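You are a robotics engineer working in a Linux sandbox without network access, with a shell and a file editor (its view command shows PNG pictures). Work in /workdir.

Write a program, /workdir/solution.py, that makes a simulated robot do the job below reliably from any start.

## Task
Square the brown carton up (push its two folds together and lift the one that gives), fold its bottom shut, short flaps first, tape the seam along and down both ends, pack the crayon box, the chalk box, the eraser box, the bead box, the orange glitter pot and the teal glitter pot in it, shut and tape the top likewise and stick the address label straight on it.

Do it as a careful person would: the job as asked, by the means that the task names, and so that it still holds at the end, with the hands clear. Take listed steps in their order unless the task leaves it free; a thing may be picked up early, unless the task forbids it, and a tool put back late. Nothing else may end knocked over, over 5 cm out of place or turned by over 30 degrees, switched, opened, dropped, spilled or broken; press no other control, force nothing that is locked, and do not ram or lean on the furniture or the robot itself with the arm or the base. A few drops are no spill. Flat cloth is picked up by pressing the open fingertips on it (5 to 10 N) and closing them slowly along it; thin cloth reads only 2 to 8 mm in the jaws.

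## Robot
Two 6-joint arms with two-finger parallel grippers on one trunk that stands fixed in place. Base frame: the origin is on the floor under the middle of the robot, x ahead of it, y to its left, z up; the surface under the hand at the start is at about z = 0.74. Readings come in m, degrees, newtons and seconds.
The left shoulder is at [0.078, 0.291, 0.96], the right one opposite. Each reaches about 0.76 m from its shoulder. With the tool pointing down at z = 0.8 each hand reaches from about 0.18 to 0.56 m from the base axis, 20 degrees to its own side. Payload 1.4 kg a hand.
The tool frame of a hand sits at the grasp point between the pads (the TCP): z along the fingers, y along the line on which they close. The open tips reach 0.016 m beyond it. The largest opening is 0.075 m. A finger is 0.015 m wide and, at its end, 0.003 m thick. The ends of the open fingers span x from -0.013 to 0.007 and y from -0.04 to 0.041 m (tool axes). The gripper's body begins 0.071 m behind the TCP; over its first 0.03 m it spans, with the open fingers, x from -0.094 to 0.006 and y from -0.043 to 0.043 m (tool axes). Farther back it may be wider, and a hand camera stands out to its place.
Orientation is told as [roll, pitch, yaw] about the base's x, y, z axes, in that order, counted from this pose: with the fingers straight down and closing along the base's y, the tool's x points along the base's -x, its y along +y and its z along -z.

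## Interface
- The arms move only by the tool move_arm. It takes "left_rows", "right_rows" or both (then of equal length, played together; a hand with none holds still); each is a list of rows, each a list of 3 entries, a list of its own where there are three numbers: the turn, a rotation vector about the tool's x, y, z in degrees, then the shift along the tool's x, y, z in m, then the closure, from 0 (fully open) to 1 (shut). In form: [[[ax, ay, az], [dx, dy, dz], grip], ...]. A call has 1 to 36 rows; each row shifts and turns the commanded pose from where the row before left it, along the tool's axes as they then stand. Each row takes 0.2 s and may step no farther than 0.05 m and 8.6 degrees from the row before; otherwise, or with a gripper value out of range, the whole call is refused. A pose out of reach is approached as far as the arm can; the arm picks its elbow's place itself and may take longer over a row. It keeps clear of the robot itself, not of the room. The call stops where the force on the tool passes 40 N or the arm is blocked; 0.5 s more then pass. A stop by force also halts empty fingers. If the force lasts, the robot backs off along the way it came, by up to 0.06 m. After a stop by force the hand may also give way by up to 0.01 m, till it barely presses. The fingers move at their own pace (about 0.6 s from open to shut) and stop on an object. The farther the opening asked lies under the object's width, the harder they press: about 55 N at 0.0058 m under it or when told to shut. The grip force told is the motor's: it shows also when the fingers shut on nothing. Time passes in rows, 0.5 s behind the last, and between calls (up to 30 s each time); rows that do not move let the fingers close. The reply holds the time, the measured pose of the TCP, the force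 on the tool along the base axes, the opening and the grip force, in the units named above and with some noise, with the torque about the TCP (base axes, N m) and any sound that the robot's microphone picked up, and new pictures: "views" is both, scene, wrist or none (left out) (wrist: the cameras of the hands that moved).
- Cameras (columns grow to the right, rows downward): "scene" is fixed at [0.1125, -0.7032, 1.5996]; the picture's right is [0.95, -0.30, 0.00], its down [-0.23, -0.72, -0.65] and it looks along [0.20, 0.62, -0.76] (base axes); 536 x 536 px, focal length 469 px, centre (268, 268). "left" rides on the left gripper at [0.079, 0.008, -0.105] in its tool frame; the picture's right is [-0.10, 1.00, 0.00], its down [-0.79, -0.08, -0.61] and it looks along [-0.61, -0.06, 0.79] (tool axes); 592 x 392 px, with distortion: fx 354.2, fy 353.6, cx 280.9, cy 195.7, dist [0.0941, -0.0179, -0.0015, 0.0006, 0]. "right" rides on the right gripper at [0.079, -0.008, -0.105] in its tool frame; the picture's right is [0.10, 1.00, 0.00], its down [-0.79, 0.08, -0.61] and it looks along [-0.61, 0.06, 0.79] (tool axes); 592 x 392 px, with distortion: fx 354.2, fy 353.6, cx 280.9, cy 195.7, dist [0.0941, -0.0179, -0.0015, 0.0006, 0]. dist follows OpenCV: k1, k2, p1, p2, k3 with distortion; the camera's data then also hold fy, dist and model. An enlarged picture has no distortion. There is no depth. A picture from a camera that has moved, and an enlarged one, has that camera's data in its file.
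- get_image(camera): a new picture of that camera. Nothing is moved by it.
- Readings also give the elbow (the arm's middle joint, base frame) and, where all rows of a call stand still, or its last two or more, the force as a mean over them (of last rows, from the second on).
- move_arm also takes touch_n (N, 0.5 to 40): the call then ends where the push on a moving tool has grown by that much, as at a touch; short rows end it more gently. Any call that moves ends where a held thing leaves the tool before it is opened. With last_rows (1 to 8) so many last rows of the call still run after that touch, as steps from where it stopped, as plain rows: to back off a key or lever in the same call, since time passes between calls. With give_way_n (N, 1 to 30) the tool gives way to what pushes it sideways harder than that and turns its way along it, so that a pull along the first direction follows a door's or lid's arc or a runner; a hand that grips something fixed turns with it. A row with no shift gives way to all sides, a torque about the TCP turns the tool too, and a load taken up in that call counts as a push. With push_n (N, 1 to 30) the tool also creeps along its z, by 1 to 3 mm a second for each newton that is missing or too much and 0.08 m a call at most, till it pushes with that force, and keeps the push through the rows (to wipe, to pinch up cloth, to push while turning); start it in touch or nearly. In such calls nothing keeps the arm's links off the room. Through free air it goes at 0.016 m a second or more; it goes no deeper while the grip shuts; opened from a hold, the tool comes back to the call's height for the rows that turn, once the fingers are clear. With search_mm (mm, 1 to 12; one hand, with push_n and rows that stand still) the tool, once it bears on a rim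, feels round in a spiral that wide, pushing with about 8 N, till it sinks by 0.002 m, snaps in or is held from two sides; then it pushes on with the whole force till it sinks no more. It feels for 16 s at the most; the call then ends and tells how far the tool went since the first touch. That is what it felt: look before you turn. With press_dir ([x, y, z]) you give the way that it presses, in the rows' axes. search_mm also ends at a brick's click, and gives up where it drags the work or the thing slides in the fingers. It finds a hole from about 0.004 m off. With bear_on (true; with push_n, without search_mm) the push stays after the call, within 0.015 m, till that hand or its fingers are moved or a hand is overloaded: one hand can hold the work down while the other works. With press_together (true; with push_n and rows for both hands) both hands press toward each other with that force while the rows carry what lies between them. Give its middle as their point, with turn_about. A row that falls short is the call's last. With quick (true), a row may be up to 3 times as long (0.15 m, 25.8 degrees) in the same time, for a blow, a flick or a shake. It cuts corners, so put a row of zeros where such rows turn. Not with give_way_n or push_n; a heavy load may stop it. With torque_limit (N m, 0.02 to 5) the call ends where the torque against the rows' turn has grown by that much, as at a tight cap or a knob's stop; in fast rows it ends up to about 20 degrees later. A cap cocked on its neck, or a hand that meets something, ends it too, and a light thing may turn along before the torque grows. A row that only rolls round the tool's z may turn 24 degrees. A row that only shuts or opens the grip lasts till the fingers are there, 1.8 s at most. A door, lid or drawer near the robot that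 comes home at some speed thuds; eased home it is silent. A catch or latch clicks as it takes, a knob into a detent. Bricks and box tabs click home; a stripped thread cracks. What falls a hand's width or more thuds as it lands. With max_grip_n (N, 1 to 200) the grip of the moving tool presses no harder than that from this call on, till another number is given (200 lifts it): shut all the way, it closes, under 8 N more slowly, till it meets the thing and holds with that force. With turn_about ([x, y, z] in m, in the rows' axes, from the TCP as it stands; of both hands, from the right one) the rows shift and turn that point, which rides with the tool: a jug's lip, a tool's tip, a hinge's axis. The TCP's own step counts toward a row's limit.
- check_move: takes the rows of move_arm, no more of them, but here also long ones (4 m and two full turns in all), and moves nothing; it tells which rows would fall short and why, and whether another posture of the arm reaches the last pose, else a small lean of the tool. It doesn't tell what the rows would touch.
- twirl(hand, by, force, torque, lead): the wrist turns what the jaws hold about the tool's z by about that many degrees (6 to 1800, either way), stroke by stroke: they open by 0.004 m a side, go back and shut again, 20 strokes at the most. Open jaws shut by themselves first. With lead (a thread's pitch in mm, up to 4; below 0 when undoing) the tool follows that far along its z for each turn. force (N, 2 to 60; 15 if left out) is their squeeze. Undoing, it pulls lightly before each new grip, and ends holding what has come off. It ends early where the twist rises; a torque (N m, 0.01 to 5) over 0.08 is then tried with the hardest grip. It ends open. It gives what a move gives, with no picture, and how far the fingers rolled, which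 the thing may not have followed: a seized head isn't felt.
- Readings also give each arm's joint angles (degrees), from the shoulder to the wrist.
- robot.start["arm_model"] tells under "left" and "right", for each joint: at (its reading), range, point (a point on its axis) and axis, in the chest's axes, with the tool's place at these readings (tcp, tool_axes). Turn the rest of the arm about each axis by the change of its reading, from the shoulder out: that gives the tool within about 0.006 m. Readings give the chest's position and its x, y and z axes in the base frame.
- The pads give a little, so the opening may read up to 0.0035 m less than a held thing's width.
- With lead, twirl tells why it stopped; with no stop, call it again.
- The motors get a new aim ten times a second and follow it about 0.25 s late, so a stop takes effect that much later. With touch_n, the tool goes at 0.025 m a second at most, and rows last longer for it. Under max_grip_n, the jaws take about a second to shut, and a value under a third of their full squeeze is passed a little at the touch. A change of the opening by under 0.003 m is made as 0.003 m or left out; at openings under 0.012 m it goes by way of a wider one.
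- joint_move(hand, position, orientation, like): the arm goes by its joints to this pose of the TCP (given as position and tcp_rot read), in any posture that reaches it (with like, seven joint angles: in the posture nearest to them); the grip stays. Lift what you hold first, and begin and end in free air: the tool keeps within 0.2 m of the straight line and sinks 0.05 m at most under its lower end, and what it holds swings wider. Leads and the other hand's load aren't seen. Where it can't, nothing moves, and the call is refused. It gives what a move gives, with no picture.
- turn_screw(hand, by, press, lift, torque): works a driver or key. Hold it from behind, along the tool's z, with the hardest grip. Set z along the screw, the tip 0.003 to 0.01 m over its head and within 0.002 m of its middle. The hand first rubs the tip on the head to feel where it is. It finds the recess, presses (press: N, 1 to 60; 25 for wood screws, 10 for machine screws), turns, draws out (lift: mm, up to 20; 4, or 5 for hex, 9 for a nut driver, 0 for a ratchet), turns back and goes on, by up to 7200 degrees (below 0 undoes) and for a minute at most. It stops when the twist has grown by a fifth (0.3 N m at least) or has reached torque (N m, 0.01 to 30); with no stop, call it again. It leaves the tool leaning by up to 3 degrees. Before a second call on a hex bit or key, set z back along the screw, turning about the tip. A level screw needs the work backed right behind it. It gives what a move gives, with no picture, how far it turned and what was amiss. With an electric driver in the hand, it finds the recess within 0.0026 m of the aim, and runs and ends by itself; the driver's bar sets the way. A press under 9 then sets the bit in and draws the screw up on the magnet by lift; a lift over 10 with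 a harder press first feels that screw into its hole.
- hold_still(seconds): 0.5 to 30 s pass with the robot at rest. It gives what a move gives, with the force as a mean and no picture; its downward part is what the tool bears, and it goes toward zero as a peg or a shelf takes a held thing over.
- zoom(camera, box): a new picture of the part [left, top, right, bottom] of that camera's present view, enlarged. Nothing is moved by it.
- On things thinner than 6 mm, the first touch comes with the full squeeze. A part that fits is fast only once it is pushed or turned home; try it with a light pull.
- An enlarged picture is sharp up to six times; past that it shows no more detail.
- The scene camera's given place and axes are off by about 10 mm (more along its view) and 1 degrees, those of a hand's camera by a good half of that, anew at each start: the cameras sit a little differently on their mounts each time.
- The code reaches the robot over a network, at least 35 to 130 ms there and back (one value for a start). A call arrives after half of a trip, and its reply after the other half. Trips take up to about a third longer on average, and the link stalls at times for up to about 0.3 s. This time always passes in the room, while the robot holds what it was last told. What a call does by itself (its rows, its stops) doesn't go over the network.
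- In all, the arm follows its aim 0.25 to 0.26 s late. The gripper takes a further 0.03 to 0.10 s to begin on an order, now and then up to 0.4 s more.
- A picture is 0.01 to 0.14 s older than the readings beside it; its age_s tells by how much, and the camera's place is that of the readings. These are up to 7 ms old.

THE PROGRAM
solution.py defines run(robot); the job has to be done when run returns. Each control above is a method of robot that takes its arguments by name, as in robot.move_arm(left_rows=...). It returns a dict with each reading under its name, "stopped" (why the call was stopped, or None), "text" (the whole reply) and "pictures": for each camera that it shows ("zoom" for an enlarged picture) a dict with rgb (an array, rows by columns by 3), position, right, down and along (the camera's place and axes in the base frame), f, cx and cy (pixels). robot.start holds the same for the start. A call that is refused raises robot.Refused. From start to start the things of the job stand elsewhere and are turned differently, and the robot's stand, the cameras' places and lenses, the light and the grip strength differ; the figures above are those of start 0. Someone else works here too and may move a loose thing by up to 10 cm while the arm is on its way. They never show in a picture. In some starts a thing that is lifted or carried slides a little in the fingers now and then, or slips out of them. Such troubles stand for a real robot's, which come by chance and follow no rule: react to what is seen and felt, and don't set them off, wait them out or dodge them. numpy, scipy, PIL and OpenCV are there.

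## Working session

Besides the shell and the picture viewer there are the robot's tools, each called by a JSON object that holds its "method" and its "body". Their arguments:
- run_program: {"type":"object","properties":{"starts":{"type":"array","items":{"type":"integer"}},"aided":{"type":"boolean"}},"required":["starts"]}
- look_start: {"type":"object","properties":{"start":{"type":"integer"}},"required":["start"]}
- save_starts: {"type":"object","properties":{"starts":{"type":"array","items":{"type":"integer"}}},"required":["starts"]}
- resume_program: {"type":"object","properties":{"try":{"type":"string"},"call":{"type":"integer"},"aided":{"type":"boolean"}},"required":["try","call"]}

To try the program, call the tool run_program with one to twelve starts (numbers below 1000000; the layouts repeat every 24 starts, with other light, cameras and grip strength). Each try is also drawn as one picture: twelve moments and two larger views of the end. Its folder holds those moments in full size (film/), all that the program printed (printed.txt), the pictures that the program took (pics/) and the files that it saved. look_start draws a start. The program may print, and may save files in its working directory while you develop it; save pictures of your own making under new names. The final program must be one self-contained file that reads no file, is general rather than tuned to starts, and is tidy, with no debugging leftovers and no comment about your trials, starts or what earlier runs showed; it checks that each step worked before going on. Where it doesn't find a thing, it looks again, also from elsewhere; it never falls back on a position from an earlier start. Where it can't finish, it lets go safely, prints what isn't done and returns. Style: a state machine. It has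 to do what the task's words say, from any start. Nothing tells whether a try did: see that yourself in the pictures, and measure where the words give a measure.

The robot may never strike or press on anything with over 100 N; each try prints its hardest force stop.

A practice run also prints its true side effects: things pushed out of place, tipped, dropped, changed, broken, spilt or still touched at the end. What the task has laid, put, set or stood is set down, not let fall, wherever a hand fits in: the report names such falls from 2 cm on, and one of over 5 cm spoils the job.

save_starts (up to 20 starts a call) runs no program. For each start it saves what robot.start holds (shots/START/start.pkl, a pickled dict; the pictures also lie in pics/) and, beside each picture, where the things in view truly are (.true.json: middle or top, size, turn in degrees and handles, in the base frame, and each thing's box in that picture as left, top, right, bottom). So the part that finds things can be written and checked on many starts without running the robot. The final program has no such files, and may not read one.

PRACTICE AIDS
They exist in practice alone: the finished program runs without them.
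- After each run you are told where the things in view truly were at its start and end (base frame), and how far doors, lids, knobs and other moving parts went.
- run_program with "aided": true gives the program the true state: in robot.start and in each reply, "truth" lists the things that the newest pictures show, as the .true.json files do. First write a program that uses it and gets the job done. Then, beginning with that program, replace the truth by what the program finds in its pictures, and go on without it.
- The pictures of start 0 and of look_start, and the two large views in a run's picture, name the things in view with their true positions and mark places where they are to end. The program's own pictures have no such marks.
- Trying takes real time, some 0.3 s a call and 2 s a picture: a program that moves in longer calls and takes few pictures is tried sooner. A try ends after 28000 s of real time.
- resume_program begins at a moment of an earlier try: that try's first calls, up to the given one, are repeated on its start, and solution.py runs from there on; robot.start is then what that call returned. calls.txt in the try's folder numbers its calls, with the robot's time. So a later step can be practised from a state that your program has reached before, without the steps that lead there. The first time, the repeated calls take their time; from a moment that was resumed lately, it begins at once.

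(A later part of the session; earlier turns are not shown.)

{"method": "resume_program", "body": {"try": "091_start14", "call": 107, "aided": true}}

```text
start 14: the program ran to its end; ended at 319 s after 122 calls; force stops 0; side effects: mailing is still touched; picture: runs/094_start14/film.png
truly, at the start (base frame, m): brown carton middle [0.458, 0.111, 0.742], turned -97.0 degrees; crayon box middle [0.397, 0.357, 0.75], turned -139.0 degrees; brown carton inside top [0.419, 0.116, 0.818], turned -97.0 degrees; chalk box middle [0.515, 0.395, 0.752], turned -133.0 degrees; eraser box middle [0.652, 0.281, 0.754], turned -88.0 degrees; bead box middle [0.668, 0.488, 0.755], turned 157.0 degrees; orange glitter pot middle [0.612, 0.379, 0.761], turned -89.0 degrees; teal glitter pot middle [0.458, 0.507, 0.761], turned 27.0 degrees; address label middle [0.58, -0.406, 0.815], turned -89.0 degrees; brown carton back bottom flap middle [0.357, -0.027, 0.751], turned to 0.0 degrees (shut 90.0, open 0.0); brown carton back wall middle [0.44, -0.037, 0.751], turned to 178.0 degrees (shut 90.0, open 0.0); brown carton front bottom flap middle [0.375, 0.122, 0.742], turned to 0.0 degrees (shut 90.0, open 0.0); brown carton left bottom flap middle [0.383, 0.151, 0.748], turned to 0.0 degrees (shut 90.0, open 0.0); brown carton left wall middle [0.462, 0.141, 0.748], turned to 2.0 degrees (shut 90.0, open 0.0); brown carton back top flap middle [0.523, -0.048, 0.751], turned to 0.0 degrees (shut 90.0, open 0.0); brown carton front top flap middle [0.542, 0.101, 0.742], turned to 0.0 degrees (shut 90.0, open 0.0)
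truly, at the end (base frame, m): brown carton middle [0.466, 0.176, 0.742], turned -96.0 degrees; crayon box middle [0.397, 0.357, 0.75], turned -139.0 degrees; brown carton inside top [0.427, 0.18, 0.819], turned -96.0 degrees; chalk box middle [0.515, 0.395, 0.752], turned -133.0 degrees; eraser box middle [0.652, 0.281, 0.754], turned -88.0 degrees; bead box middle [0.668, 0.488, 0.755], turned 157.0 degrees; orange glitter pot middle [0.612, 0.379, 0.761], turned -89.0 degrees; teal glitter pot middle [0.458, 0.507, 0.761], turned 27.0 degrees; address label middle [0.58, -0.406, 0.815], turned -89.0 degrees; brown carton left wall middle [0.47, 0.205, 0.749], turned to 2.0 degrees (shut 90.0, open 0.0); brown carton right bottom flap middle [0.367, 0.006, 0.744], turned to -0.0 degrees (shut 90.0, open 0.0); brown carton back wall middle [0.45, 0.027, 0.751], turned to 178.0 degrees (shut 90.0, open 0.0); brown carton left bottom flap middle [0.39, 0.214, 0.748], turned to 0.1 degrees (shut 90.0, open 0.0); brown carton left top flap middle [0.549, 0.197, 0.748], turned to 0.1 degrees (shut 90.0, open 0.0); brown carton back bottom flap middle [0.366, 0.036, 0.751], turned to 0.3 degrees (shut 90.0, open 0.0); brown carton front bottom flap middle [0.383, 0.185, 0.742], turned to 0.0 degrees (shut 90.0, open 0.0)
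truly, parts that move: brown carton back bottom flap turns from 90 (shut) to 0 (open) degrees: 0 at the start, 0 to 0.3 on the way, 0.3 at the end; brown carton back wall turns from 90 (shut) to 0 (open) degrees: 178 at the start, 169.4 to 178 on the way, 178 at the end; brown carton front bottom flap turns from 90 (shut) to 0 (open) degrees: 0 at the start, 0 to 0 on the way, 0 at the end; brown carton left bottom flap turns from 90 (shut) to 0 (open) degrees: 0 at the start, 0 to 0.1 on the way, 0.1 at the end; brown carton left wall turns from 90 (shut) to 0 (open) degrees: 2 at the start, 2 to 10.6 on the way, 2 at the end; brown carton back top flap turns from 90 (shut) to 0 (open) degrees: 0 at the start, 0 to 0.3 on the way, 0.3 at the end; brown carton front top flap turns from 90 (shut) to 0 (open) degrees: 0 at the start, 0 to 0 on the way, 0 at the end; brown carton left top flap turns from 90 (shut) to 0 (open) degrees: 0 at the start, 0 to 0.1 on the way, 0.1 at the end
failed: 00])
<run_path>.Trouble: stopped in row 4 (right hand): the arm was blocked; the commanded pose is now the measured one

state square todo 11
```

```bash
cd /workdir; cat runs/094_start14/log.txt | cut -c1-200 | head -70
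```

```text
pitch {'left': 0, 'right': 0}
-- -35 0.0 30 0.008 18 | at l(-192,1.2) f(3,-6) r(185,9.1) f(-2,-3) gap 377.2
   press l(-182,0.7) f(16,-1) r(176,11.9) f(-16,0) gap 357.9 2.3
   lift l(-180,0.6) f(16,-1) r(175,31.7) f(-16,1) gap 357.1 10.1
   #124 flat (445,40) -96.1
-- -35 0.0 30 0.01 18 | at l(-193,1.1) f(4,-6) r(186,8.3) f(-2,-5) gap 379.4
   press l(-181,0.7) f(16,-1) r(177,8.7) f(-16,0) gap 357.9 2.0
   lift l(-180,0.7) f(16,-1) r(175,30.9) f(-15,1) gap 356.4 10.6
   #138 flat (445,41) -95.5
-- -35 0.0 30 0.006 18 | at l(-196,1.5) f(4,-6) r(184,3.3) f(-2,-4) gap 380.1
   press l(-179,0.8) f(15,1) r(179,3.7) f(-16,0) gap 357.8 2.0
   lift l(-179,0.8) f(15,1) r(178,25.0) f(-15,2) gap 357.7 2.0
   #153 flat (448,41) -95.3
-- -35 0.0 5 0.003 18 | at l(-190,1.1) f(4,-5) r(182,3.1) f(-1,-1) gap 372.2
   press l(-181,0.6) f(17,0) r(179,3.6) f(-17,-1) gap 359.8 2.0
   lift l(-181,0.6) f(17,0) r(178,26.4) f(-16,6) gap 359.6 2.0
   #168 flat (445,43) -95.4
-- -35 0.0 15 0.003 18 | at l(-196,1.4) f(4,-6) r(188,2.5) f(-2,-3) gap 383.4
   press l(-184,0.5) f(17,-1) r(175,4.3) f(-16,0) gap 359.4 2.0
   lift l(-184,0.5) f(17,-1) r(174,25.2) f(-15,4) gap 359.2 2.0
   #182 flat (449,48) -95.0
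-- -8 0.003 30 0.008 18 | at l(-185,7.3) f(1,-5) r(183,5.8) f(-1,0) gap 367.6
   press l(-91,23.7) f(1,-1) r(117,41.0) f(-3,0) gap 209.0 2.0
   lift l(-91,23.7) f(1,-1) r(113,62.6) f(-2,0) gap 207.3 2.0
   #203 flat (453,94) -95.7
-- -35 0.0 30 0.008 10 | at l(-193,1.3) f(4,-5) r(187,7.3) f(-2,-3) gap 380.6
   press l(-178,1.2) f(9,0) r(180,9.4) f(-9,-1) gap 358.8 2.0
   lift l(-178,1.0) f(9,0) r(180,23.4) f(-8,1) gap 358.8 2.0
   #218 flat (453,93) -95.3
-- -35 0.0 -10 0.003 25 | at l(-197,1.3) f(4,-6) r(178,9.0) f(-1,-2) gap 374.5
   press l(-188,0.0) f(24,-1) r(175,9.0) f(-23,-2) gap 363.1 2.0
  #229 t319 move_arm !! stopped in row 4 (right hand): the arm was blocked; the commanded pose is now the measured one stopped in row 4 (right hand): the arm was blocked; the commanded pose is now the
Traceback (most recent call last):
  File "solution.py", line 2891, in run
    experiment(job, job.body)
    ~~~~~~~~~~^^^^^^^^^^^^^^^
  File "solution.py", line 2910, in experiment
    body.move(right=right(.181,.03,lc),speed=.035); log('   lift',st(),ang())
    ~~~~~~~~~^^^^^^^^^^^^^^^^^^^^^^^^^^^^^^^^^^^^^
  File "solution.py", line 669, in move
    self.play(paths, **options)
    ~~~~~~~~~^^^^^^^^^^^^^^^^^^
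  File "solution.py", line 620, in play
    raise Trouble(stopped[:100])
<run_path>.Trouble: stopped in row 4 (right hand): the arm was blocked; the commanded pose is now the measured one

end #229 t319 wall 162 ['square the carton up', 'fold the bottom shut and tape it', 'pack the crayon box', 'pack the chalk box', 'pack the eraser box', 'pack the bead box', 'pack the orange glitter po
```

```bash
cd /workdir; python3 - <<'EOF'
import re
s=open('src/g1_square.py').read()
a=s.index('class Squaring:'); b=s.index('class StandingUp:')
new='''class Squaring:
    """The left fingertip backs the fold that stays; the right one pushes the other fold, lifts it and leads
    it over the top, well beyond square, because the board springs back.

    The layers part only if both folds are pushed just between them. So each hand slides in on the table,
    leaning so far, and with its jaws so wide, that the leading edge of a fingertip is at that height."""

    OPENING = ((35, 10), (45, 6), (60, 4), (75, 3), (90, 2), (105, 2))
    PITCHES = (-20, -10, 0, 10, 20, 30)

    def __init__(self, body, flat):
        self.body, self.flat, self.pitch, self.room = body, flat, {}, 99.0
        for hand, keys in (("left", lambda: [self.above("left"), self.backing(15), self.backing(105), *self.retreat("left")]),
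                           ("right", lambda: [self.above("right"), self.finger("right", .2, .003, 30),
                                              *map(self.leading, (45, 90, 134)), *self.retreat("right")])):
            ways = []
            for self.pitch[hand] in self.PITCHES:
                ways.append(keys())
            rooms = body.easiest(hand, ways, [body.things["card"], body.things["feeder"]], width=0)
            best = np.argmin(crowding(rooms[:, None], 14) + np.abs(self.PITCHES))
            self.pitch[hand], self.room = self.PITCHES[best], min(self.room, rooms[best])

    def finger(self, hand, x, z, lean):
        R, pitch = rot(Z, 90) @ rot(X, lean) @ DOWN, self.pitch[hand]
        return self.flat @ tip_at(vec(x, 0, z) - .007 * abs(sin(pitch)) * R[:, 2], R @ rot(Y, pitch))

    def above(self, hand, height=.05):
        return self.finger(hand, -.197, height, -35) if hand == "left" else self.finger(hand, .203, height, 30)

    @staticmethod
    def fold(corner):
        """Where the fold that stays is: it is pushed along, to keep the other in reach."""
        return -.18 + .065 * min(corner - 15, 75) / 75

    def backing(self, corner):
        return self.finger("left", self.fold(corner) - .004, .003, -35 - 10 * (corner - 15) / 90)

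    def leading(self, corner):
        return self.finger("right", self.fold(corner) + LONG + SHORT * cos(corner) + .002 * sin(corner),
                           .002 + SHORT * sin(corner), np.interp(corner, [0, 90, 135], [30, 40, 35]))

    def retreat(self, hand):
        if hand == "left":
            return [self.finger("left", self.fold(90) - x, z, lean) for x, z, lean in ((.034, .02, -45), (.074, .06, -35), (.12, .1, -25))]
        return [self.leading(134).shifted(self.flat.R @ vec(x, 0, z)) for x, z in ((.01, .03), (.06, .075), (.16, .09))]

    def lying(self, corner):
        middle = vec(self.fold(90) + LONG / 2 + SHORT / 2 * cos(corner), 0, SKIN + SHORT / 2 * sin(corner))
        return Carton(self.flat @ Pose(middle, rot(X, 90)), corner, OPEN, OPEN)

    def reach(self, width):
        self.body.travel("left", self.above("left"), 1)
        self.body.travel("right", self.above("right"), closure(width))

    def pop(self, force):
        """Push the folds together and lift one; tell whether it gave, and else lay it down again."""
        body, along = self.body, self.flat.R[:, 0]
        left, right = (lambda *key, hand=hand: self.finger(hand, *key) for hand in HANDS)
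        body.move(self.above("left", .015), self.above("right", .017))
        body.settle("left", "right")
        body.move([(self.above("left", .001), -2 * Z), left(-.184, .001, -35), *[force * along - 2 * Z] * 2],
                  [(self.above("right", .003), -3 * Z), right(.188, .003, 30), *[-force * along - 3 * Z] * 2], speed=.04)
        flat_span = norm(body.left.tip - body.right.tip); arms("pressed %.1f" % (1000 * flat_span))
        body.move(right=[(right(.186, .03, 30), -force * along), right(.178, .062, 30)], speed=.035); arms("lifted %.1f" % (1000 * norm(body.left.tip - body.right.tip)))
        if norm(body.left.tip - body.right.tip) < flat_span - .003:
            return True
        body.move([3 * along, (self.above("left", .015), FREE)],
                  [(right(.188, .008, 30), -3 * along), (self.above("right", .017), FREE)], speed=.05)
        return False

    def open(self):
        body, along = self.body, self.flat.R[:, 0]
        body.move([(self.backing(corner), force * along) for corner, force in self.OPENING],
                  [(self.leading(corner), 1, -force * along - 3 * Z * (corner > 70)) for corner, force in self.OPENING],
                  speed=.07); dbg("at 105")
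        body.move([(pose, FREE) for pose in self.retreat("left")], -3.5 * Z)
        body.move(right=[self.leading(corner) for corner in (115, 125, 134)], speed=.08); dbg("at 134")
        body.move(right=[(pose, FREE) for pose in self.retreat("right")], speed=.1)


'''
open('src/g1_square.py','w').write(s[:a]+new+s[b:])
s=open('src/h_job.py').read()
s=s.replace('''        squaring = Squaring(body, self.flat)
        squaring.reach()
        if not near(self.eyes.flat(self.flat), self.flat, .006, 2):
            return "place_flat"
        if not squaring.pop(14 + 4 * self.visits["square"]):
            self.let_go()
            return "place_flat"
''','''        squaring = Squaring(body, self.flat)
        width, force = ((.012, 18), (.015, 21), (.009, 21))[(self.visits["square"] - 1) % 3]
        squaring.reach(width)
        if not near(self.eyes.flat(self.flat), self.flat, .006, 2) or not squaring.pop(force):
            return "place_flat"
''')
s=s.replace('''        lying = self.see_carton(spread=.02, shear=14)
        upright''','''        body.things["carton"] = self.carton
        body.park("right")
        lying = self.see_carton(spread=.02, shear=14)
        if lying.corner < 15:
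            return "place_flat"
        upright''')
s=s.replace('TRIES = {"make_room": 16, "place_flat": 10,','TRIES = {"make_room": 16, "place_flat": 14, "square": 8,')
open('src/h_job.py','w').write(s)
EOF
cat > dev/y4.py <<'EOF'
def experiment(job, body):
    global SNAPS; SNAPS=True
    drive(job, until=('fold',), troubles=0)
EOF
cat src/g2_flaps.py; dev/b.sh dev/y4.py runs/091_start14/ck_0107_square.pkl
```

```text
# ---------------------------------------------------------------- folding flaps
#
# The empty carton is so light that a push from the side tips or drags it. So a flap is either pinched
# and turned, or pressed from above with the slanted edge of the shut fingers (the claw).

Key = namedtuple("Key", "angle lean width radius centred", defaults=(False,))
TOE, BALL, ARCH, HEEL = vec((-.0105, 0, .016), (-.025, 0, -.012), (-.064, 0, -.043), (-.091, 0, -.052))
SPAN = (.07, -62, 1)
STANCES = [(y / 1000, skew, swing) for y in range(-20, 21, 5) for skew in range(0, 25, 3) for swing in range(-10, 11, 5)]


def astride(carton, side, hold, key):
    """The tool pose whose outer fingertip lies on a flap at the key's angle, or whose jaws are centred on it.

    A hold is the place along the hinge, the hand's skew along the hinge and which way round it is."""
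    along, skew, flip = hold
    R = carton.flap_frame(side, 1, key.lean).R
    point = carton.flap_frame(side, 1, key.angle) @ vec(-SKIN, along, key.radius)
    return tip_at(point + R[:, 0] * (SKIN if key.centred else max(key.width / 2, SKIN)),
                  R @ axes(vec(0, sin(skew), -cos(skew)), y=flip * X))


def holds(low, high):
    return [(along / 100, skew, flip) for along in range(low, high + 1) for skew in range(-64, 65, 4) for flip in (1, -1)]


def clear_of(angle, width=.045):
    return Key(angle, angle, width, .09, True)


def pinch_keys(start, *angles):
    return [clear_of(start), Key(start, start, .045, .045, True)] + [Key(a, a, 0, .045) for a in angles]


def best_hold(body, hand, side, keys, cartons, options, partners=(None,)):
    """The hold with the most room for all keys, and its poses. The last carton and partner go on to the end."""
    cartons, partners = (list(given) + [given[-1]] * len(keys) for given in (cartons, partners))
    rooms = np.transpose([body.ease(hand, stack([astride(carton, side, hold, key) for hold in options]),
                                    [TABLE_TOP] + carton.flaps_up(side), width=key.width, partner=partner)
                          for key, carton, partner in zip(keys, cartons, partners)])
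    best = np.argmin(crowding(rooms) + [.2 * abs(skew) + 200 * abs(along) for along, skew, _ in options])
    log("  hold", hand, "NFRL"[side], options[best], ints(rooms[best]))
    return options[best], [astride(carton, side, options[best], key) for key, carton in zip(keys, cartons)]


def claw(carton, side, stance, angle, radius, part, tilt):
    """The tool pose that lays a part of the claw on a short flap, the toe toward the near end."""
    y, skew, swing = stance
    point = carton.flap_frame(side, 1, angle) @ vec(-SKIN, 0, radius) + y * carton.pose.R[:, 1]
    skew = skew + 170 * max(point[2] - carton.hinge(side).p[2], 0) + .25 * (40 - tilt)
    R = carton.pose.R @ rot(Z, swing) @ rot(X, skew) @ pointing(180, tilt, 180)
    return Pose(point - R @ part, R)


def far_keys(start, *ends):
    return ([(start, FLAP + .02, ARCH, 40)] + [(a, FLAP, ARCH, 40) for a in np.linspace(start, max(68, start + 6), 4)]
            + [(angle, radius, HEEL, 40) for angle, radius in ends])


def near_keys(start):
    return ([(start, FLAP + .02, BALL, 30)] + [(a, FLAP, BALL, 30) for a in np.linspace(start, max(45, start + 6), 4)]
            + [(max(62, start + 12), .047, TOE, 30), (80, .047, TOE, 26), (92, .047, TOE, 22)])


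def best_stance(body, carton, side, keys, obstacles, liking=lambda stance: 0):
    ways = [[claw(carton, side, stance, *key) for key in keys] for stance in STANCES]
    rooms = body.ease("right", stack([pose for way in ways for pose in way]), obstacles, width=0).reshape(len(ways), -1)
    best = np.argmin(crowding(rooms) + [liking(o) + .5 * o[1] + .3 * abs(o[2]) for o in STANCES])
    log("  stance", "NF"[side], STANCES[best], ints(rooms[best]))
    return STANCES[best], ways[best]


def press_flap(body, carton, side, keys, way):
    """Lead the claw from above a short flap down onto it, mostly downward so that the table holds the carton."""
    def force(angle):
        lean = np.clip(90 - angle, 0, 15)
        return min(3 / sin(max(angle, 0) + lean), 7) * (sin(lean) * carton.hinge(side).R[:, 0] - cos(lean) * Z)

    body.right.presses_at = BALL if side == NEAR else ARCH
    body.approach("right", way[0], 1, 0)
    body.move(right=way[1], speed=.06)
    body.bear("right", [(pose, force(key[0])) for pose, key in zip(way[2:], keys[2:])])


def cup(carton, swing, tilt, width=.05):
    """Open fingertips on the two walls that meet between the near and the right wall."""
    across = vec(cos(carton.corner), sin(carton.corner), 0)
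    b, a = np.linalg.solve(np.column_stack([across, -X])[:2], width * vec(-sin(swing), cos(swing)))
    middle = -LONG / 2 * X - SHORT / 2 * across + (a * X + b * across) / 2 - .006 * vec(cos(swing), sin(swing), 0)
    return tip_at(carton.pose @ (middle + .0275 * Z), pointing(carton.pose.yaw + swing, tilt))


def cups(body, carton, goal, partners):
    """The left hand's poses for taking the carton by its corner, and for holding it at the goal."""
    options = vec(*[(swing, tilt) for swing in range(10, 46, 5) for tilt in range(30, 71, 5)])
    room = np.min([body.ease("left", stack([cup(goal, *o) for o in options]), [TABLE_TOP], partner=partner, width=.05)
                   for partner in partners[3:5]], 0)
    last = options[np.argmax(np.minimum(room, 20) - .1 * abs(options[:, 0] - 30))]
    log("  cup", last, round(room.max()))
    room = body.easiest("left", [[drawn_back(cup(carton, *o), d) for d in (.04, 0)] for o in options], [TABLE_TOP],
                        partner=partners[1], width=.05)
    first = options[np.argmax(np.minimum(room, 15) - .1 * abs(options - last).sum(1))]
    log("  cup", first, round(room.max()))
    return cup(carton, *first), cup(goal, *last)


def lean_far_flap(body, carton, goal=None):
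    """Pinch the far flap and lean it in. With a goal, first bring the carton there and square it by a corner."""
    keys = pinch_keys(carton.upper[FAR], 0, 25, 55) + [Key(28, 28, .045, .045, True), clear_of(28)]
    _, way = best_hold(body, "right", FAR, keys, [carton, carton, goal or carton], holds(-4, 4))
    body.approach("right", way[0], closure(.045), 0)
    body.move(right=[way[1], 1, 1, 1, 1], speed=.08)
    if goal:
        first, last = cups(body, carton, goal, body.right.angles(stack(way)))
        body.approach("left", first, closure(.05), .04)
        body.move(left=first, speed=.06)
        body.move(last, way[2], speed=.05, spin=20)
    body.move(right=[(way[3], -1.5 * Z), way[4], (way[5], FREE)] + [closure(.045)] * 3 + [way[6]], speed=.08, spin=30)
    if goal:
        body.move(left=drawn_back(body.left.aimed, .04), speed=.08)


def crease_far_flap(body, carton):
    """Bend the far flap so far in that it stays between the long ones and keeps the tube square."""
    keys = far_keys(carton.upper[FAR], (90, .05), (108, .05))
    stance, way = best_stance(body, carton, FAR, keys, carton.flaps_up(FAR))
    press_flap(body, carton, FAR, keys, way)
    body.move(right=[(claw(carton, FAR, stance, 75, .05, HEEL, 40), FREE), way[2], way[0]], speed=.1)


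class Folding:
    """The plan for shutting the upper flaps, and its steps."""

    def __init__(self, body, carton):
        self.carton = carton
        self.shorts_down = carton.folded([NEAR, FAR], 90)
        self.one_down = self.shorts_down.folded([LEFT], 90)
        longs = [carton.flap(LEFT), carton.flap(RIGHT)]
        self.foot_keys = far_keys(carton.upper[FAR], (90, .046), (96, .045), (97, .052))
        stance, self.foot = best_stance(body, carton, FAR, self.foot_keys, longs, lambda o: 4000 * o[0] - 2 * o[2])
        self.lift = [claw(carton, FAR, stance, *key, 40)
                     for key in ((80, .05, HEEL), (45, FLAP, ARCH), (25, FLAP + .035, ARCH))]
        self.toe_keys = near_keys(carton.upper[NEAR])
        _, self.toe = best_stance(body, carton, NEAR, self.toe_keys, longs, lambda o: 4000 * o[0])
        q = body.right.angles(stack([self.toe[-1], self.foot[-1], self.lift[-1]]))

        keys = pinch_keys(carton.upper[LEFT], 15, 33, 52, 69) + [clear_of(69, .02)]
        hold, self.turn = best_hold(body, "left", LEFT, keys, [self.shorts_down], holds(-9, -7), q[[0, 1, 1, 1, 2]])
        self.fork = [astride(carton, LEFT, (along,) + hold[1:], Key(0, 0, .035, radius, True))
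                     for along, radius in ((-.078, .05), (-.07, .012), (-.068, -.006))]

        keys = pinch_keys(carton.upper[RIGHT], 20, 45, 65) + [Key(35, 35, .03, .045, True), clear_of(35)]
        _, self.lean = best_hold(body, "left", RIGHT, keys, [self.one_down], holds(5, 9))
        self.span = [astride(carton, RIGHT, SPAN, Key(angle, 0, .07, radius))
                     for angle, radius in ((20, .056), (45, .055), (70, .048), (90, .041))]
        pin = [carton.on_flap(LEFT, angle, radius, .06) for angle, radius in ((69, .048), (90, .04))]
        partners = body.left.angles(stack([*self.turn[5:], self.lean[1], self.lean[4], self.span[0], self.span[-1]]))
        R = body.attitude("right", [pin[0] + .03 * Z, *pin], [carton.flap(RIGHT), carton.flap(RIGHT, 1, 45)],
                          [self.one_down.flap(LEFT)], partners)
        self.pin = [tip_at(point, R) for point in pin]

    def short_flaps(self, body):
        """The right claw folds the near flap, a left finger takes it over, and the claw then stands on both."""
        press_flap(body, self.carton, NEAR, self.toe_keys, self.toe); dbg("near")
        body.things["carton"] = self.carton.folded([NEAR], 90)
        body.approach("left", self.turn[0], closure(.035), 0)
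        body.move([self.fork[0], (self.fork[1], -1 * Z), (self.fork[2], -5 * Z)], speed=.06)
        body.move(right=[(self.toe[-2].shifted(.015 * Z), FREE), self.toe[3]], speed=.1)
        press_flap(body, self.carton, FAR, self.foot_keys[:-1], self.foot[:-1]); dbg("toe")
        body.right.presses_at = (TOE + HEEL) / 2
        body.move((self.turn[1], FREE), (self.foot[-1], -5 * Z), speed=.08); dbg("foot")

    def left_flap(self, body):
        """The left hand turns the left flap over the short ones, and a right fingertip pins it."""
        body.move(left=[1, 1, 1, 1, self.turn[2], (self.turn[3], -2 * Z)], speed=.05, spin=25)
        body.move(right=[(pose, FREE) for pose in self.lift], speed=.08, spin=25)
        body.bear("left", [(pose, -3 * Z) for pose in self.turn[4:6]]); dbg("68")
        body.things["carton"] = self.shorts_down.folded([LEFT], 69)
        body.right.presses_at = TIP
        body.approach("right", self.pin[0].shifted(.03 * Z), 1, 0); arms("above")
        body.move(right=(self.pin[0], -5 * Z), speed=.06); dbg("on")
        body.move(left=[(closure(.02), FREE)] * 2 + [self.turn[6], drawn_back(self.turn[6], .02)], speed=.08); dbg("out")
        body.move(right=(self.pin[1], -6 * Z), speed=.04); arms("flat")
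        body.move(right=-12 * Z); dbg("pinned")
        body.things["carton"] = self.one_down

    def right_flap(self, body):
        """The left hand leans the right flap in, presses it down and holds both long flaps with its open jaws."""
        body.approach("left", self.lean[0], closure(.045), 0)
        body.move(left=[self.lean[1], 1, 1, 1, 1, *self.lean[2:6], *[closure(.045)] * 3, self.lean[6]], speed=.08, spin=30)
        body.things["carton"] = self.one_down.folded([RIGHT], 32); dbg("leaned")
        body.approach("left", self.span[0].shifted(.04 * Z), closure(.07), 0)
        pushes = [force * self.carton.flap_frame(RIGHT, 1, angle).R[:, 0] for angle, force in ((20, 0), (45, 1), (70, 4), (90, 4))]
        body.move(left=[*zip(self.span, pushes), -14 * Z], speed=.06); dbg("both")
        body.things["carton"] = self.one_down.folded([RIGHT], 90)
        body.move(right=[FREE, body.right.aimed.shifted(.04 * Z)], speed=.1)
resume: runs/091_start14/ck_0107_square.pkl
```

{"method": "resume_program", "body": {"try": "091_start14", "call": 107, "aided": true}}

```text
start 14: the program ran to its end; ended at 298 s after 52 calls; force stops 0; side effects: none; picture: runs/095_start14/film.png
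truly, at the start (base frame, m): brown carton middle [0.458, 0.111, 0.742], turned -97.0 degrees; crayon box middle [0.397, 0.357, 0.75], turned -139.0 degrees; brown carton inside top [0.419, 0.116, 0.818], turned -97.0 degrees; chalk box middle [0.515, 0.395, 0.752], turned -133.0 degrees; eraser box middle [0.652, 0.281, 0.754], turned -88.0 degrees; bead box middle [0.668, 0.488, 0.755], turned 157.0 degrees; orange glitter pot middle [0.612, 0.379, 0.761], turned -89.0 degrees; teal glitter pot middle [0.458, 0.507, 0.761], turned 27.0 degrees; address label middle [0.58, -0.406, 0.815], turned -89.0 degrees; brown carton back bottom flap middle [0.357, -0.027, 0.751], turned to 0.0 degrees (shut 90.0, open 0.0); brown carton back wall middle [0.44, -0.037, 0.751], turned to 178.0 degrees (shut 90.0, open 0.0); brown carton front bottom flap middle [0.375, 0.122, 0.742], turned to 0.0 degrees (shut 90.0, open 0.0); brown carton left bottom flap middle [0.383, 0.151, 0.748], turned to 0.0 degrees (shut 90.0, open 0.0); brown carton left wall middle [0.462, 0.141, 0.748], turned to 2.0 degrees (shut 90.0, open 0.0); brown carton back top flap middle [0.523, -0.048, 0.751], turned to 0.0 degrees (shut 90.0, open 0.0); brown carton front top flap middle [0.542, 0.101, 0.742], turned to 0.0 degrees (shut 90.0, open 0.0)
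truly, at the end (base frame, m): brown carton middle [0.419, -0.124, 0.861], turned -30.0 degrees; crayon box middle [0.397, 0.357, 0.75], turned -139.0 degrees; brown carton inside top [0.458, -0.057, 0.901], turned -30.0 degrees; chalk box middle [0.515, 0.395, 0.752], turned -133.0 degrees; eraser box middle [0.652, 0.281, 0.754], turned -88.0 degrees; bead box middle [0.668, 0.488, 0.755], turned 157.0 degrees; orange glitter pot middle [0.612, 0.379, 0.761], turned -89.0 degrees; teal glitter pot middle [0.458, 0.507, 0.761], turned 27.0 degrees; address label middle [0.58, -0.406, 0.815], turned -89.0 degrees; red tape gun middle [0.311, -0.487, 0.769], turned 50.0 degrees
truly, parts that move: brown carton back bottom flap turns from 90 (shut) to 0 (open) degrees: 0 at the start, -24 to 0 on the way, -10.4 at the end; brown carton back wall turns from 90 (shut) to 0 (open) degrees: 178 at the start, 48.4 to 178 on the way, 100.6 at the end; brown carton front bottom flap turns from 90 (shut) to 0 (open) degrees: 0 at the start, 0 to 0 on the way, 0 at the end; brown carton left bottom flap turns from 90 (shut) to 0 (open) degrees: 0 at the start, 0 to 3.1 on the way, 1.3 at the end; brown carton left wall turns from 90 (shut) to 0 (open) degrees: 2 at the start, 2 to 131.6 on the way, 79.4 at the end; brown carton back top flap turns from 90 (shut) to 0 (open) degrees: 0 at the start, -0.5 to 0 on the way, -0.5 at the end; brown carton front top flap turns from 90 (shut) to 0 (open) degrees: 0 at the start, 0 to 0.4 on the way, 0.4 at the end; brown carton left top flap turns from 90 (shut) to 0 (open) degrees: 0 at the start, 0 to 0 on the way, -0 at the end
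crease: the right arm cannot reach
state crease todo 11
```

```bash
cd /workdir; dev/l.sh 4 0.6 | cut -c1-220
```

```text
/workdir/runs/095_start14
== square #107 t165 wall 0
   #110 flat (445,38) -96.8
#115 t183 pressed 363.2 l (463,207,743) e(-3,-13,2) r(0,0,-1) f(-2,-13,2) w0 F14 L(-10,9,-10) | r (423,-153,746) e(1,-5,3) r(-1,0,-1) f(3,20,-7) w11 F21 L(13,-9,-10)
#116 t185 lifted 348.8 l (464,211,742) e(-3,-10,2) r(0,0,0) f(-2,-14,1) w0 F15 L(-10,9,-10) | r (424,-127,820) e(1,12,18) r(4,0,0) f(2,17,-5) w11 F18 L(-10,-9,10)
#117 t189 at 105 l (460,163,741) e(2,7,-2) r(2,-1,0) f(0,-2,2) w0 F7 L(10,-9,8) | r (435,-21,894) e(-3,1,3) r(1,0,1) f(2,4,-6) w0 F7 L(10,-9,-10)
   #118 at 105 
#120 t193 at 134 l (472,269,836) e(-1,-3,-4) r(0,1,0) f(0,2,4) w0 F2 L(-10,-9,10) | r (445,51,860) e(-1,6,7) r(2,-1,0) f(1,1,-6) w0 F7 L(10,-9,-10)
   #121 at 134 
#122 t196 opened l (472,269,837) e(0,-3,-3) r(0,1,0) f(0,2,4) w0 F3 L(-10,-9,10) | r (428,-113,940) e(2,1,-3) r(0,1,-1) f(-1,-2,3) w0 F7 L(-10,9,10)
   #123 opened 
== stand_up #123 t196 wall 34
   #125 carton (443,31,815) -98 th71 (-1,5,6,-2) o0.98 c1.91 s1.00 | 
  stand (35, 15, -1, 45) 12
#132 t225 stood l (569,-25,1015) e(3,-5,10) r(-2,-2,-1) f(0,0,-2) w40 F11 L(15,-9,10) | r (132,-602,932) e(1,0,-2) r(1,0,0) f(-1,0,0) w0 F5 L(-10,9,10)
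   #133 stood  Kb:-10
== true_up #133 t225 wall 67
   #135 carton (466,-60,861) -37 th69 (1,2,3,-10) o0.95 c1.84 s1.00 | 
  hold right F (0.0, -32, 1) (16,22,16,28,9,24,30)
  cup [10. 70.] 21
  cup [10. 40.] 40
#145 t261 trued l (320,-12,907) e(1,-5,4) r(-1,0,0) f(-5,5,2) w50 F5 L(-10,9,10) | r (519,-92,975) e(-2,-2,-8) r(-1,1,0) f(-4,-1,5) w45 F3 L(-10,-9,10)
   #146 trued  Kb:-10 Rb:22
== crease #146 t261 wall 112
   #148 carton (472,-61,861) -29 th80 (3,23,2,-11) o0.94 c1.79 s1.00 |  Kb:-10
  stance F (0.005, 24, -10) (-2,-12,2,7,10,9,1)
#152 t281 trouble l (318,-8,903) e(-1,-1,0) r(0,0,0) f(-3,3,1) w50 F4 L(-10,9,10) | r (479,-27,983) e(3,3,-4) r(1,-1,0) f(-7,-4,1) w0 F6 L(-22,27,40)
   #153 trouble  Kb:-10 Rb:26
TROUBLE crease the right arm cannot reach
== crease #159 t298 wall 148
end #159 t298 wall 148 ['square the carton up', 'fold the bottom shut and tape it', 'pack the crayon box', 'pack the chalk box', 'pack the eraser box', 'pack the bead box', 'pack the orange glitter pot', 'pack the teal g
```

View /workdir/tmp/m.png

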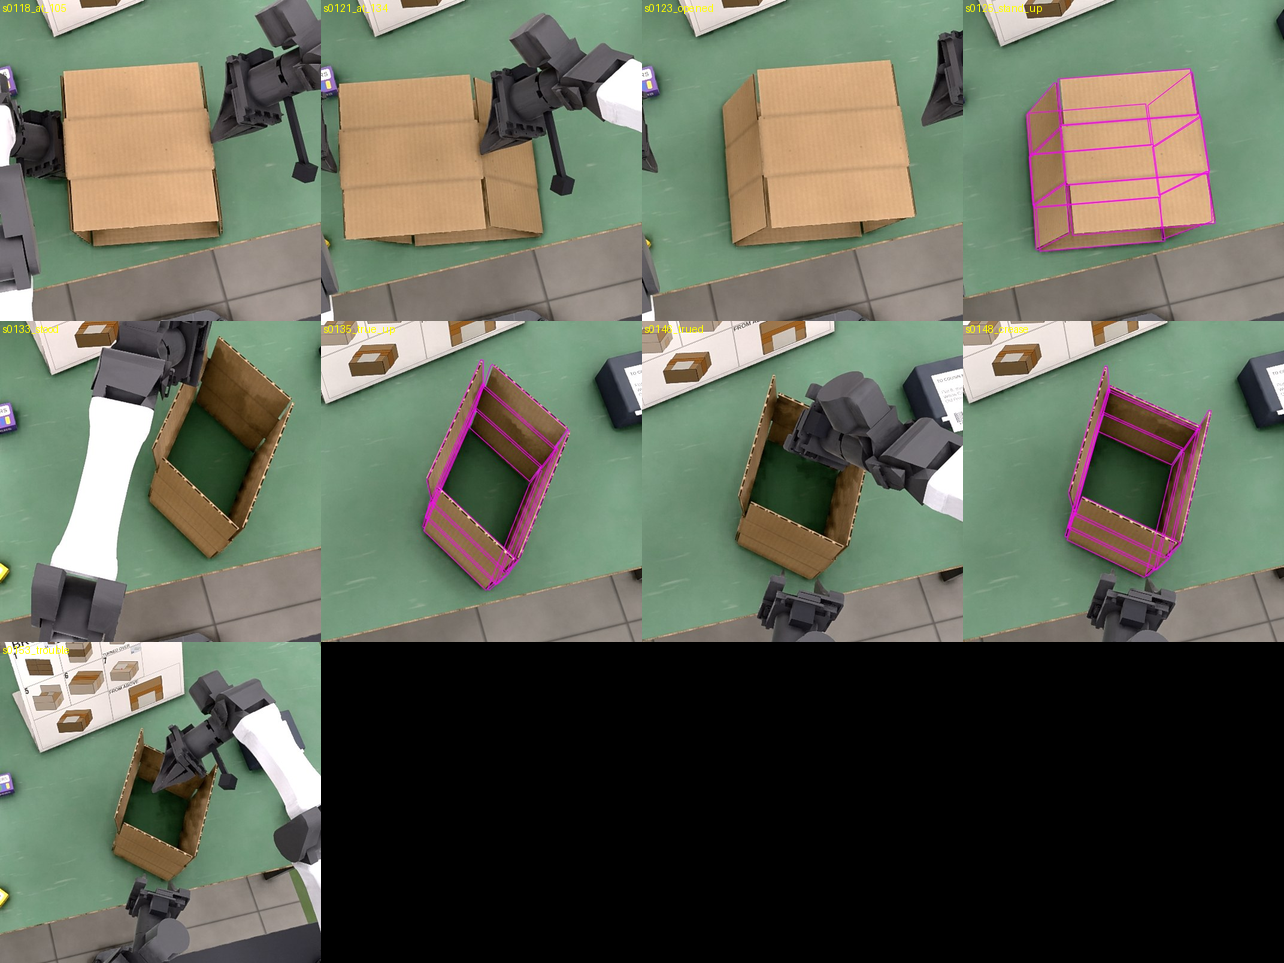

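```bash
cd /workdir; head -30 runs/072_start14/log.txt | cut -c1-200; echo; head -24 runs/069_start14/log.txt | cut -c1-200; cat dev/x44.py | head -30; cat dev/dry.py
```

```text
  gun rest [ 0.315 -0.495  0.74 ] 50 64 21
   #152 gun  in (484,38,901) -50.0 F (425,-11,861) tilt 90
   gun 152 [0.313, -0.498, 0.769] 49.0 0
#152 t260 start l (241,561,932) e(-1,-1,-2) r(-1,1,0) f(-1,0,-3) w40 | r (242,-560,928) e(0,2,-6) r(1,1,1) f(0,-1,7) w50
   #153 start  in (484,38,901) -50.0 F (425,-11,861) tilt 90
    tube (488,33,861) yaw -51 axis (0,0,-100) th 85 n1 res 0.0
  hold right F (0.0, -36, 1) (22,37,37,21,5,18,44)
  cup [10. 70.] 19
  cup [10. 65.] 57
#167 t300 leaned l (243,564,933) e(1,2,-1) r(0,0,0) f(0,-1,-1) w50 | r (521,-95,982) e(0,0,-2) r(0,0,0) f(-4,-1,4) w45
   #168 leaned  Kb:-10 Fb:0 Lb:1 Rb:22 Kw:91 Lw:89 Rw:89 in (480,-51,901) -38.0 F (432,-111,861) tilt 90
    tube (481,-51,861) yaw -38 axis (0,0,-100) th 89 n8 res 0.6
== leaned #168 t300 wall 82
  stance F (0.02, 24, -10) (20,15,21,24,23,18,11)
#179 t319 creased l (244,564,933) e(2,2,0) r(0,0,0) f(0,-1,-1) w50 | r (495,-14,974) e(-2,1,-14) r(-1,2,0) f(-2,-2,4) w0
   #180 creased  Kb:-10 Fb:0 Lb:1 Rb:63 Kw:91 Lw:89 Rw:89 in (479,-52,901) -38.0 F (432,-112,861) tilt 90
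    tube (480,-52,861) yaw -38 axis (0,0,-100) th 89 n8 res 0.5
== creased #180 t319 wall 101
  stance F (0.015, 21, -10) (23,20,20,21,21,16,17,16)
  stance N (0.015, 12, -5) (37,29,28,27,25,17,19,18)
  hold left L (-0.09, 64, -1) (48,39,36,27,37,23,18)
  hold left R (0.05, -36, 1) (41,52,60,37,19,47,45)
  attitude right (17,8,28,28,24,28,28,28,36,36,22,36,36,36) (29,51,-81)
#191 t335 near l (244,565,934) e(2,3,0) r(0,0,0) f(0,-1,-1) w50 | r (426,5,905) e(-11,4,-1) r(1,3,1) f(2,1,-9) w0
   #192 near  Kb:-10 Fb:0 Lb:97 Rb:79 Lt:-1 Kw:91 Lw:89 in (480,-52,901) -38.0 F (432,-112,861) tilt 90
    tube (480,-52,861) yaw -38 axis (0,0,-100) th 89 n8 res 0.9
#197 t346 fork l (476,50,898) e(1,0,-3) r(0,1,0) f(5,-3,-8) w35 | r (429,-4,893) e(-8,-5,-14) r(-3,1,0) f(1,0,-2) w0
   #198 fork  Kb:-10 Fb:0 Lb:114 Rb:80 Lt:-1 Kw:91 Lw:89 in (480,-52,901) -38.0 F (432,-112,861) tilt 90
    tube (481,-52,861) yaw -38 axis (0,0,-100) th 89 n8 res 0.8
#209 t363 toe l (475,51,895) e(0,0,-7) r(0,1,0) f(4,-3,-7) w35 | r (468,4,909) e(5,1,4) r(0,-1,0) f(1,1,-6) w0

  gun rest [ 0.315 -0.495  0.74 ] 50 64 21
   #151 gun  in (484,38,901) -50.0 F (425,-11,861) tilt 90
   gun 151 [0.314, -0.5, 0.769] 49.0 0
#151 t258 start l (241,561,932) e(-1,-1,-2) r(-1,1,0) f(-1,0,-3) w40 | r (242,-560,928) e(0,1,-6) r(1,0,1) f(0,0,7) w50
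   #152 start  in (484,38,901) -50.0 F (425,-11,861) tilt 90
    tube (488,33,861) yaw -51 axis (0,0,-100) th 85 n1 res 0.0
  hold right F (0.0, -36, 1) (22,37,37,21,5,18,44)
  cup [10. 70.] 19
  cup [10. 65.] 57
#165 t295 leaned l (243,563,934) e(1,1,0) r(0,0,-1) f(-2,0,-4) w50 | r (530,-73,978) e(0,-2,-6) r(0,0,0) f(-6,-2,5) w45
   #166 leaned  Kb:-10 Fb:-1 Lb:1 Rb:22 Kw:90 Lw:90 Rw:90 in (492,-27,901) -41.0 F (441,-84,861) tilt 90
    tube (492,-26,861) yaw -41 axis (0,0,-100) th 90 n8 res 0.8
== leaned #166 t295 wall 94
  stance F (0.02, 24, -10) (20,13,22,26,23,19,12)
#177 t314 creased l (242,561,932) e(0,0,-2) r(0,0,-1) f(-2,0,-3) w50 | r (511,14,980) e(1,5,-8) r(-1,1,0) f(0,-2,4) w0
   #178 creased  Kb:-10 Fb:-1 Lb:1 Rb:64 Kw:91 Lw:89 Rw:89 in (494,-29,901) -41.0 F (444,-87,861) tilt 90
    tube (495,-30,861) yaw -41 axis (0,0,-100) th 89 n8 res 0.8
== creased #178 t314 wall 115
  stance F (0.01, 21, -10) (19,19,20,19,19,17,14,13)
  stance N (0.01, 12, -5) (34,26,25,24,22,15,15,15)
  hold left L (-0.09, 64, -1) (50,41,38,28,34,17,17)
  hold left R (0.03, -32, 1) (29,41,41,42,43,45,48,51,53)
  attitude right (8,5,16,16,16,16,16,21,21,21,21,21) (13,73,-67)
#189 t330 near l (241,560,931) e(-1,-1,-3) r(-1,0,-1) f(-2,0,-3) w50 | r (440,23,904) e(-11,2,-2) r(1,3,1) f(2,1,-9) w0
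def roller(r,B):
    G=r.pose@r.held; p=B.local(G@ROLLER); n=B.R.T@G.R[:,0]; return '%s lam %.0f side %.0f'%(ints(1000*p),angle_of(-n[2],-n[0]),57*(B.R.T@G.R[:,2])[2])
def experiment(job, body, state):
    C=job.C; mark(body,C); r=body.right; H=r.held
    B=level(*C.pose.p[:2],C.pose.p[2]+.0485,C.pose.yaw+180); E=.1085; R=.012
    at=lambda x,z,lam: gun_on(B,x,z,lam)@H.inverse()
    F=lambda fx,fz: B.R@vec(fx,0,fz)
    def dbg(t,p=None):
        arms(t+' '+roller(r,B),['right']); snap(t,(B@vec(.02,0,0)) if p is None else p,.17); tube_truth(job.C.pose@Pose(np.zeros(3),rot(X,-90)),92)
    job.__dict__.setdefault('more',np.zeros(3))
    def roll(*way):
        for x,z,lam,fx,fz in way:
            body.move(right=(at(x,z,lam),F(fx,fz)+job.more),speed=.05)
            G=r.pose@H; short=B@vec(x,0,z)-G@ROLLER; n=unit(F(fx,fz))
            w=r.wanting; job.more=job.more+.7*w; job.more-=n*(job.more@n)*(1 if n.any() else 0); job.more*=min(1,8/norm(job.more))
            log('  #%d'%SPY.calls,ints(vec(x*1000,z*1000,lam)),roller(r,B),'more',np.round(B.R.T@job.more,1),'felt',ints(B.R.T@r.felt))
    if state=='held':
        body.approach('right',at(-E-R-.025,-.045,-25),None,0)
        roll((-E-R,-.045,-25,3,0),(-E-R,-.045,-25,4,0),(-E-R,-.03,-22,3,0),(-E-R,-.015,-20,3,0),(-E-R,0,-15,2,0),(-E-R,.015,-10,0,0),(-E-R+.003,.025,-5,0,0)); dbg('up')
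        roll((-E+.005,.025,0,0,0),(-E+.02,.02,5,0,0),(-E+.03,R,8,0,-3),(-.06,R,12,0,-5),(-.04,R,15,0,-5)); dbg('top')
        checkpoint('mid'); state='mid'
    if state=='mid':
        body.move(left=[FREE,body.left.aimed.shifted(.05*Z)],speed=.08); dbg('left off')
        body.travel('left',Pose(vec(.3,.3,1.0),DOWN)); dbg('away'); keep(body.look('left'),'l')
        checkpoint('away')
        state='away'
    def inspect(tag,target,dist=.22,toward=-80,tilt=35):
        Rs=np.array([pointing(t,ti,ro) for t in range(-120,61,15) for ti in range(0,80,10) for ro in range(-180,180,20)])
        P=[body.viewpoint('left',target,dist,R_) for R_ in Rs]; e=body.ease('left',stack(P),body.outlines,partner=r.q,width=.075)
        look=np.array([(p@body.eye('left')).R[:,2] for p in P])@pointing(toward,tilt)[:,2]
"""kinematic dry run: python3 dev/dry.py [-v] layouts..."""
import sys,time,traceback
from off import *
import lib
VERB='-v' in sys.argv
LINES=[]
def _log(*a):
    LINES.append(' '.join(map(str,a)))
    if VERB: print(*a)
lib.log=_log
for n in ('seen','tape_views','inside_view','label_view'): setattr(lib,n,lambda *a,**k: None)
LAY=pickle.load(open('/workdir/tmp/layouts.pkl','rb'))
class Refused(Exception): pass
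FakeRobot.Refused=Refused; FakeRobot.calls=0
W={}
def play(self,paths,**o):
    job=W['job']; n=max(len(p) for p in paths.values()); W['t']+=.2*n+.6
    for h,path in paths.items():
        a=self.arms[h]; q=np.array([r[0] for r in path])
        skip=W.get('target'); things={k:v for k,v in self.things.items() if k not in('carton',skip) and not(k=='gun' and h=='right')}
        if 'gun' in self.things and h=='left': things['gun']=self.things['gun']
        m,r=a.balls(q)
        for k,t in things.items():
            d=(distance_to(t,m)-r).min()
            if d<.004 and not(k=='feeder' and job.state=='label' and d>-.004): W['hits'].setdefault((job.state,h,k),[]).append(d)
        rj=room_in_joints(q).min()
        if rj<1: W['hits'].setdefault((job.state,h,'joints'),[]).append(rj/1000)
        d=min((distance_to(b,m[:,4:])-np.minimum(r[4:],.022)).min() for b in (STAND,MAST))
        if d<-.003: W['hits'].setdefault((job.state,h,'stand'),[]).append(d)
        was=a.grip; a.q=a.aim=q[-1]; a.grip=path[-1][1]; a.force=path[-1][2]
        a.width=max(WIDEST*(1-a.grip),W['width'][h])
        if was==1 and a.grip<1: W['width'][h]=0
    g=self.clearance('left',self.left.q[None],[],self.right.q)[0]
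    if g<-.003: W['hits'].setdefault((job.state,'both','arms'),[]).append(g)
    return True
Body.play=play; Body.wait=lambda s,t: None; Body.picture=lambda s,*a,**k: None; Body.look=lambda s,*a,**k: None; Body.overview=lambda s: None
def wrapf(name,pre):
    f=getattr(lib,name)
    def g(*a,**k): pre(*a,**k); return f(*a,**k)
    setattr(lib,name,g)
wrapf('take_gun',lambda *a: W['width'].update(right=.021))
def prepick(body,name,place,grip): W['width']['left']=section(GOODS[name],grip._replace(skew=0)); W['target']=name
wrapf('pick',prepick)
_pop=Squaring.pop; Squaring.pop=lambda s,f: (_pop(s,f),True)[1]
_pinch=StandingUp.pinch; StandingUp.pinch=lambda s: (_pinch(s),True)[1]
def seek(self,*names):
    self.body.park(*self.body.idle); self.table=W['table']
    for n in names:
        self.note(n,self.places.get(n) or W['places'][n])
    return []
Eyes.seek=seek; Eyes.confirm=lambda s,n,h: True
def flat(self,guess=None):
    f=guess or W['flat']; self.body.things['carton']=moved(FLAT,f); return f
Eyes.flat=flat
def carton(self,guess,**d):
    self.body.things['carton']=guess; self.body.unblock(panel_corners(guess).reshape(-1,3)); return guess
Eyes.carton=carton
def cal(self):
    for h in HANDS:
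        P=calibration_poses(self.body,h,self.flat,11)
        if len(P)<11: _log('!! calibration poses',h,len(P))
    return 'survey'
Job.calibrate=cal
def dry(n,until=None):
    pl,tb,fl=LAY[n]; pl={k:Pose(*v) for k,v in pl.items()}
    if n==19: pl['gun']=level(.42,-.24,TABLE,0)
    if n==23: pl['gun']=level(.47,-.19,TABLE,0)
    if n==16: pl['bead box']=level(.4,.4,TABLE,20)
    job=Job(FakeRobot(n)); del LINES[:]
    W.update(job=job,places=pl,table=tb,flat=Pose(*fl),t=0,hits={},width=dict(left=0,right=0),target=None)
    t0=time.time(); seq=[]; err=''
    try:
        while job.state and job.state!=until:
            _log('==',job.state); seq.append(job.state); t1=time.time(); job.step()
            if time.time()-t1>12: _log('!! slow',seq[-1],round(time.time()-t1))
    except Exception as e: err=traceback.format_exc()[-400:] if not isinstance(e,Trouble) else str(e)
    c=Counter(seq)
    print('L%d sim %.0fs cpu %.0fs'%(n,W['t'],time.time()-t0),{k:v for k,v in c.items() if k in('make_room','place_flat','pack','return_gun')},err)
    for l in LINES:
        if l.startswith(('TROUBLE','!!','  gun rest','  work','  slide','  squaring')): print('     ',l[:170])
    for k,v in W['hits'].items(): print('      HIT',k,round(1000*min(v)))
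    return job
if __name__=='__main__':
    for a in sys.argv[1:]:
        if a!='-v': dry(int(a))
```

```bash
cd /workdir; ls runs/095_start14/*.pkl | grep ck_; python3 - <<'EOF'
s=open('/workdir/dev/devlib.py').read()
if 'def fitlog' not in s:
    s=s.replace("def tape_views(","""def fitlog(tag, guess, **doubt):
    c = SPY.job.body.look(guess.pose.p + .03 * Z, .26); f = locate_carton([c], guess, **{**dict(spread=.015, turn=8, shear=10, bend=(8, 15, 8, 8)), **doubt}); F = f.found
    log('   #%d %s' % (SPY.calls, tag), ints(1000 * F.pose.p), round(F.pose.yaw), 'th%.0f' % F.corner, ints(F.upper), 'o%.2f c%.2f s%.2f' % f[1:], '|', carton_truth()); keep(c, tag, panel_corners(F)); return F
def tape_views(""")
    open('/workdir/dev/devlib.py','w').write(s)
EOF
cat > dev/y5.py <<'EOF'
def experiment(job, body):
    carton=job.see_carton(spread=.02, turn=10, shear=12); goal=job.work
    def sheared(c,th):
        H=c.hinge(FAR).p; n=c._replace(pose=c.pose.turned(rot(Z,c.corner-th),c.pose.p),corner=th); return n._replace(pose=n.pose.shifted(H-n.hinge(FAR).p))
    keys = pinch_keys(carton.upper[FAR], 0, 25, 55) + [Key(28, 28, .045, .045, True), clear_of(28)]
    _, way = best_hold(body, "right", FAR, keys, [carton, carton, goal], holds(-4, 4))
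    body.approach("right", way[0], closure(.045), 0)
    body.move(right=[way[1], 1, 1, 1, 1], speed=.08)
    first, last = cups(body, carton, goal, body.right.angles(stack(way)))
    body.approach("left", first, closure(.05), .04)
    body.move(left=first, speed=.06)
    body.move(last, way[2], speed=.05, spin=20); arms('goal'); C=fitlog('goal',goal)
    corner=lambda c: c.pose@(-LONG/2*X-SHORT/2*vec(cos(c.corner),sin(c.corner),0))
    for th in (90,110,128):
        if th>90:
            G=sheared(goal,th); body.move(left=[last.shifted(corner(sheared(goal,t))-corner(goal)) for t in np.linspace(90,th,4)],speed=.06); arms('over'); fitlog('over%d'%th,G)
        body.move(left=[last,last.shifted(corner(sheared(goal,70))-corner(goal))],speed=.04); arms('back'); fitlog('back%d'%th,sheared(goal,82))
EOF
dev/b.sh dev/y5.py runs/095_start14/ck_0133_true_up.pkl
```

```text
runs/095_start14/ck_0107_square.pkl
runs/095_start14/ck_0123_stand_up.pkl
runs/095_start14/ck_0133_true_up.pkl
runs/095_start14/ck_0146_crease.pkl
runs/095_start14/ck_0159_crease.pkl
resume: runs/095_start14/ck_0133_true_up.pkl
```

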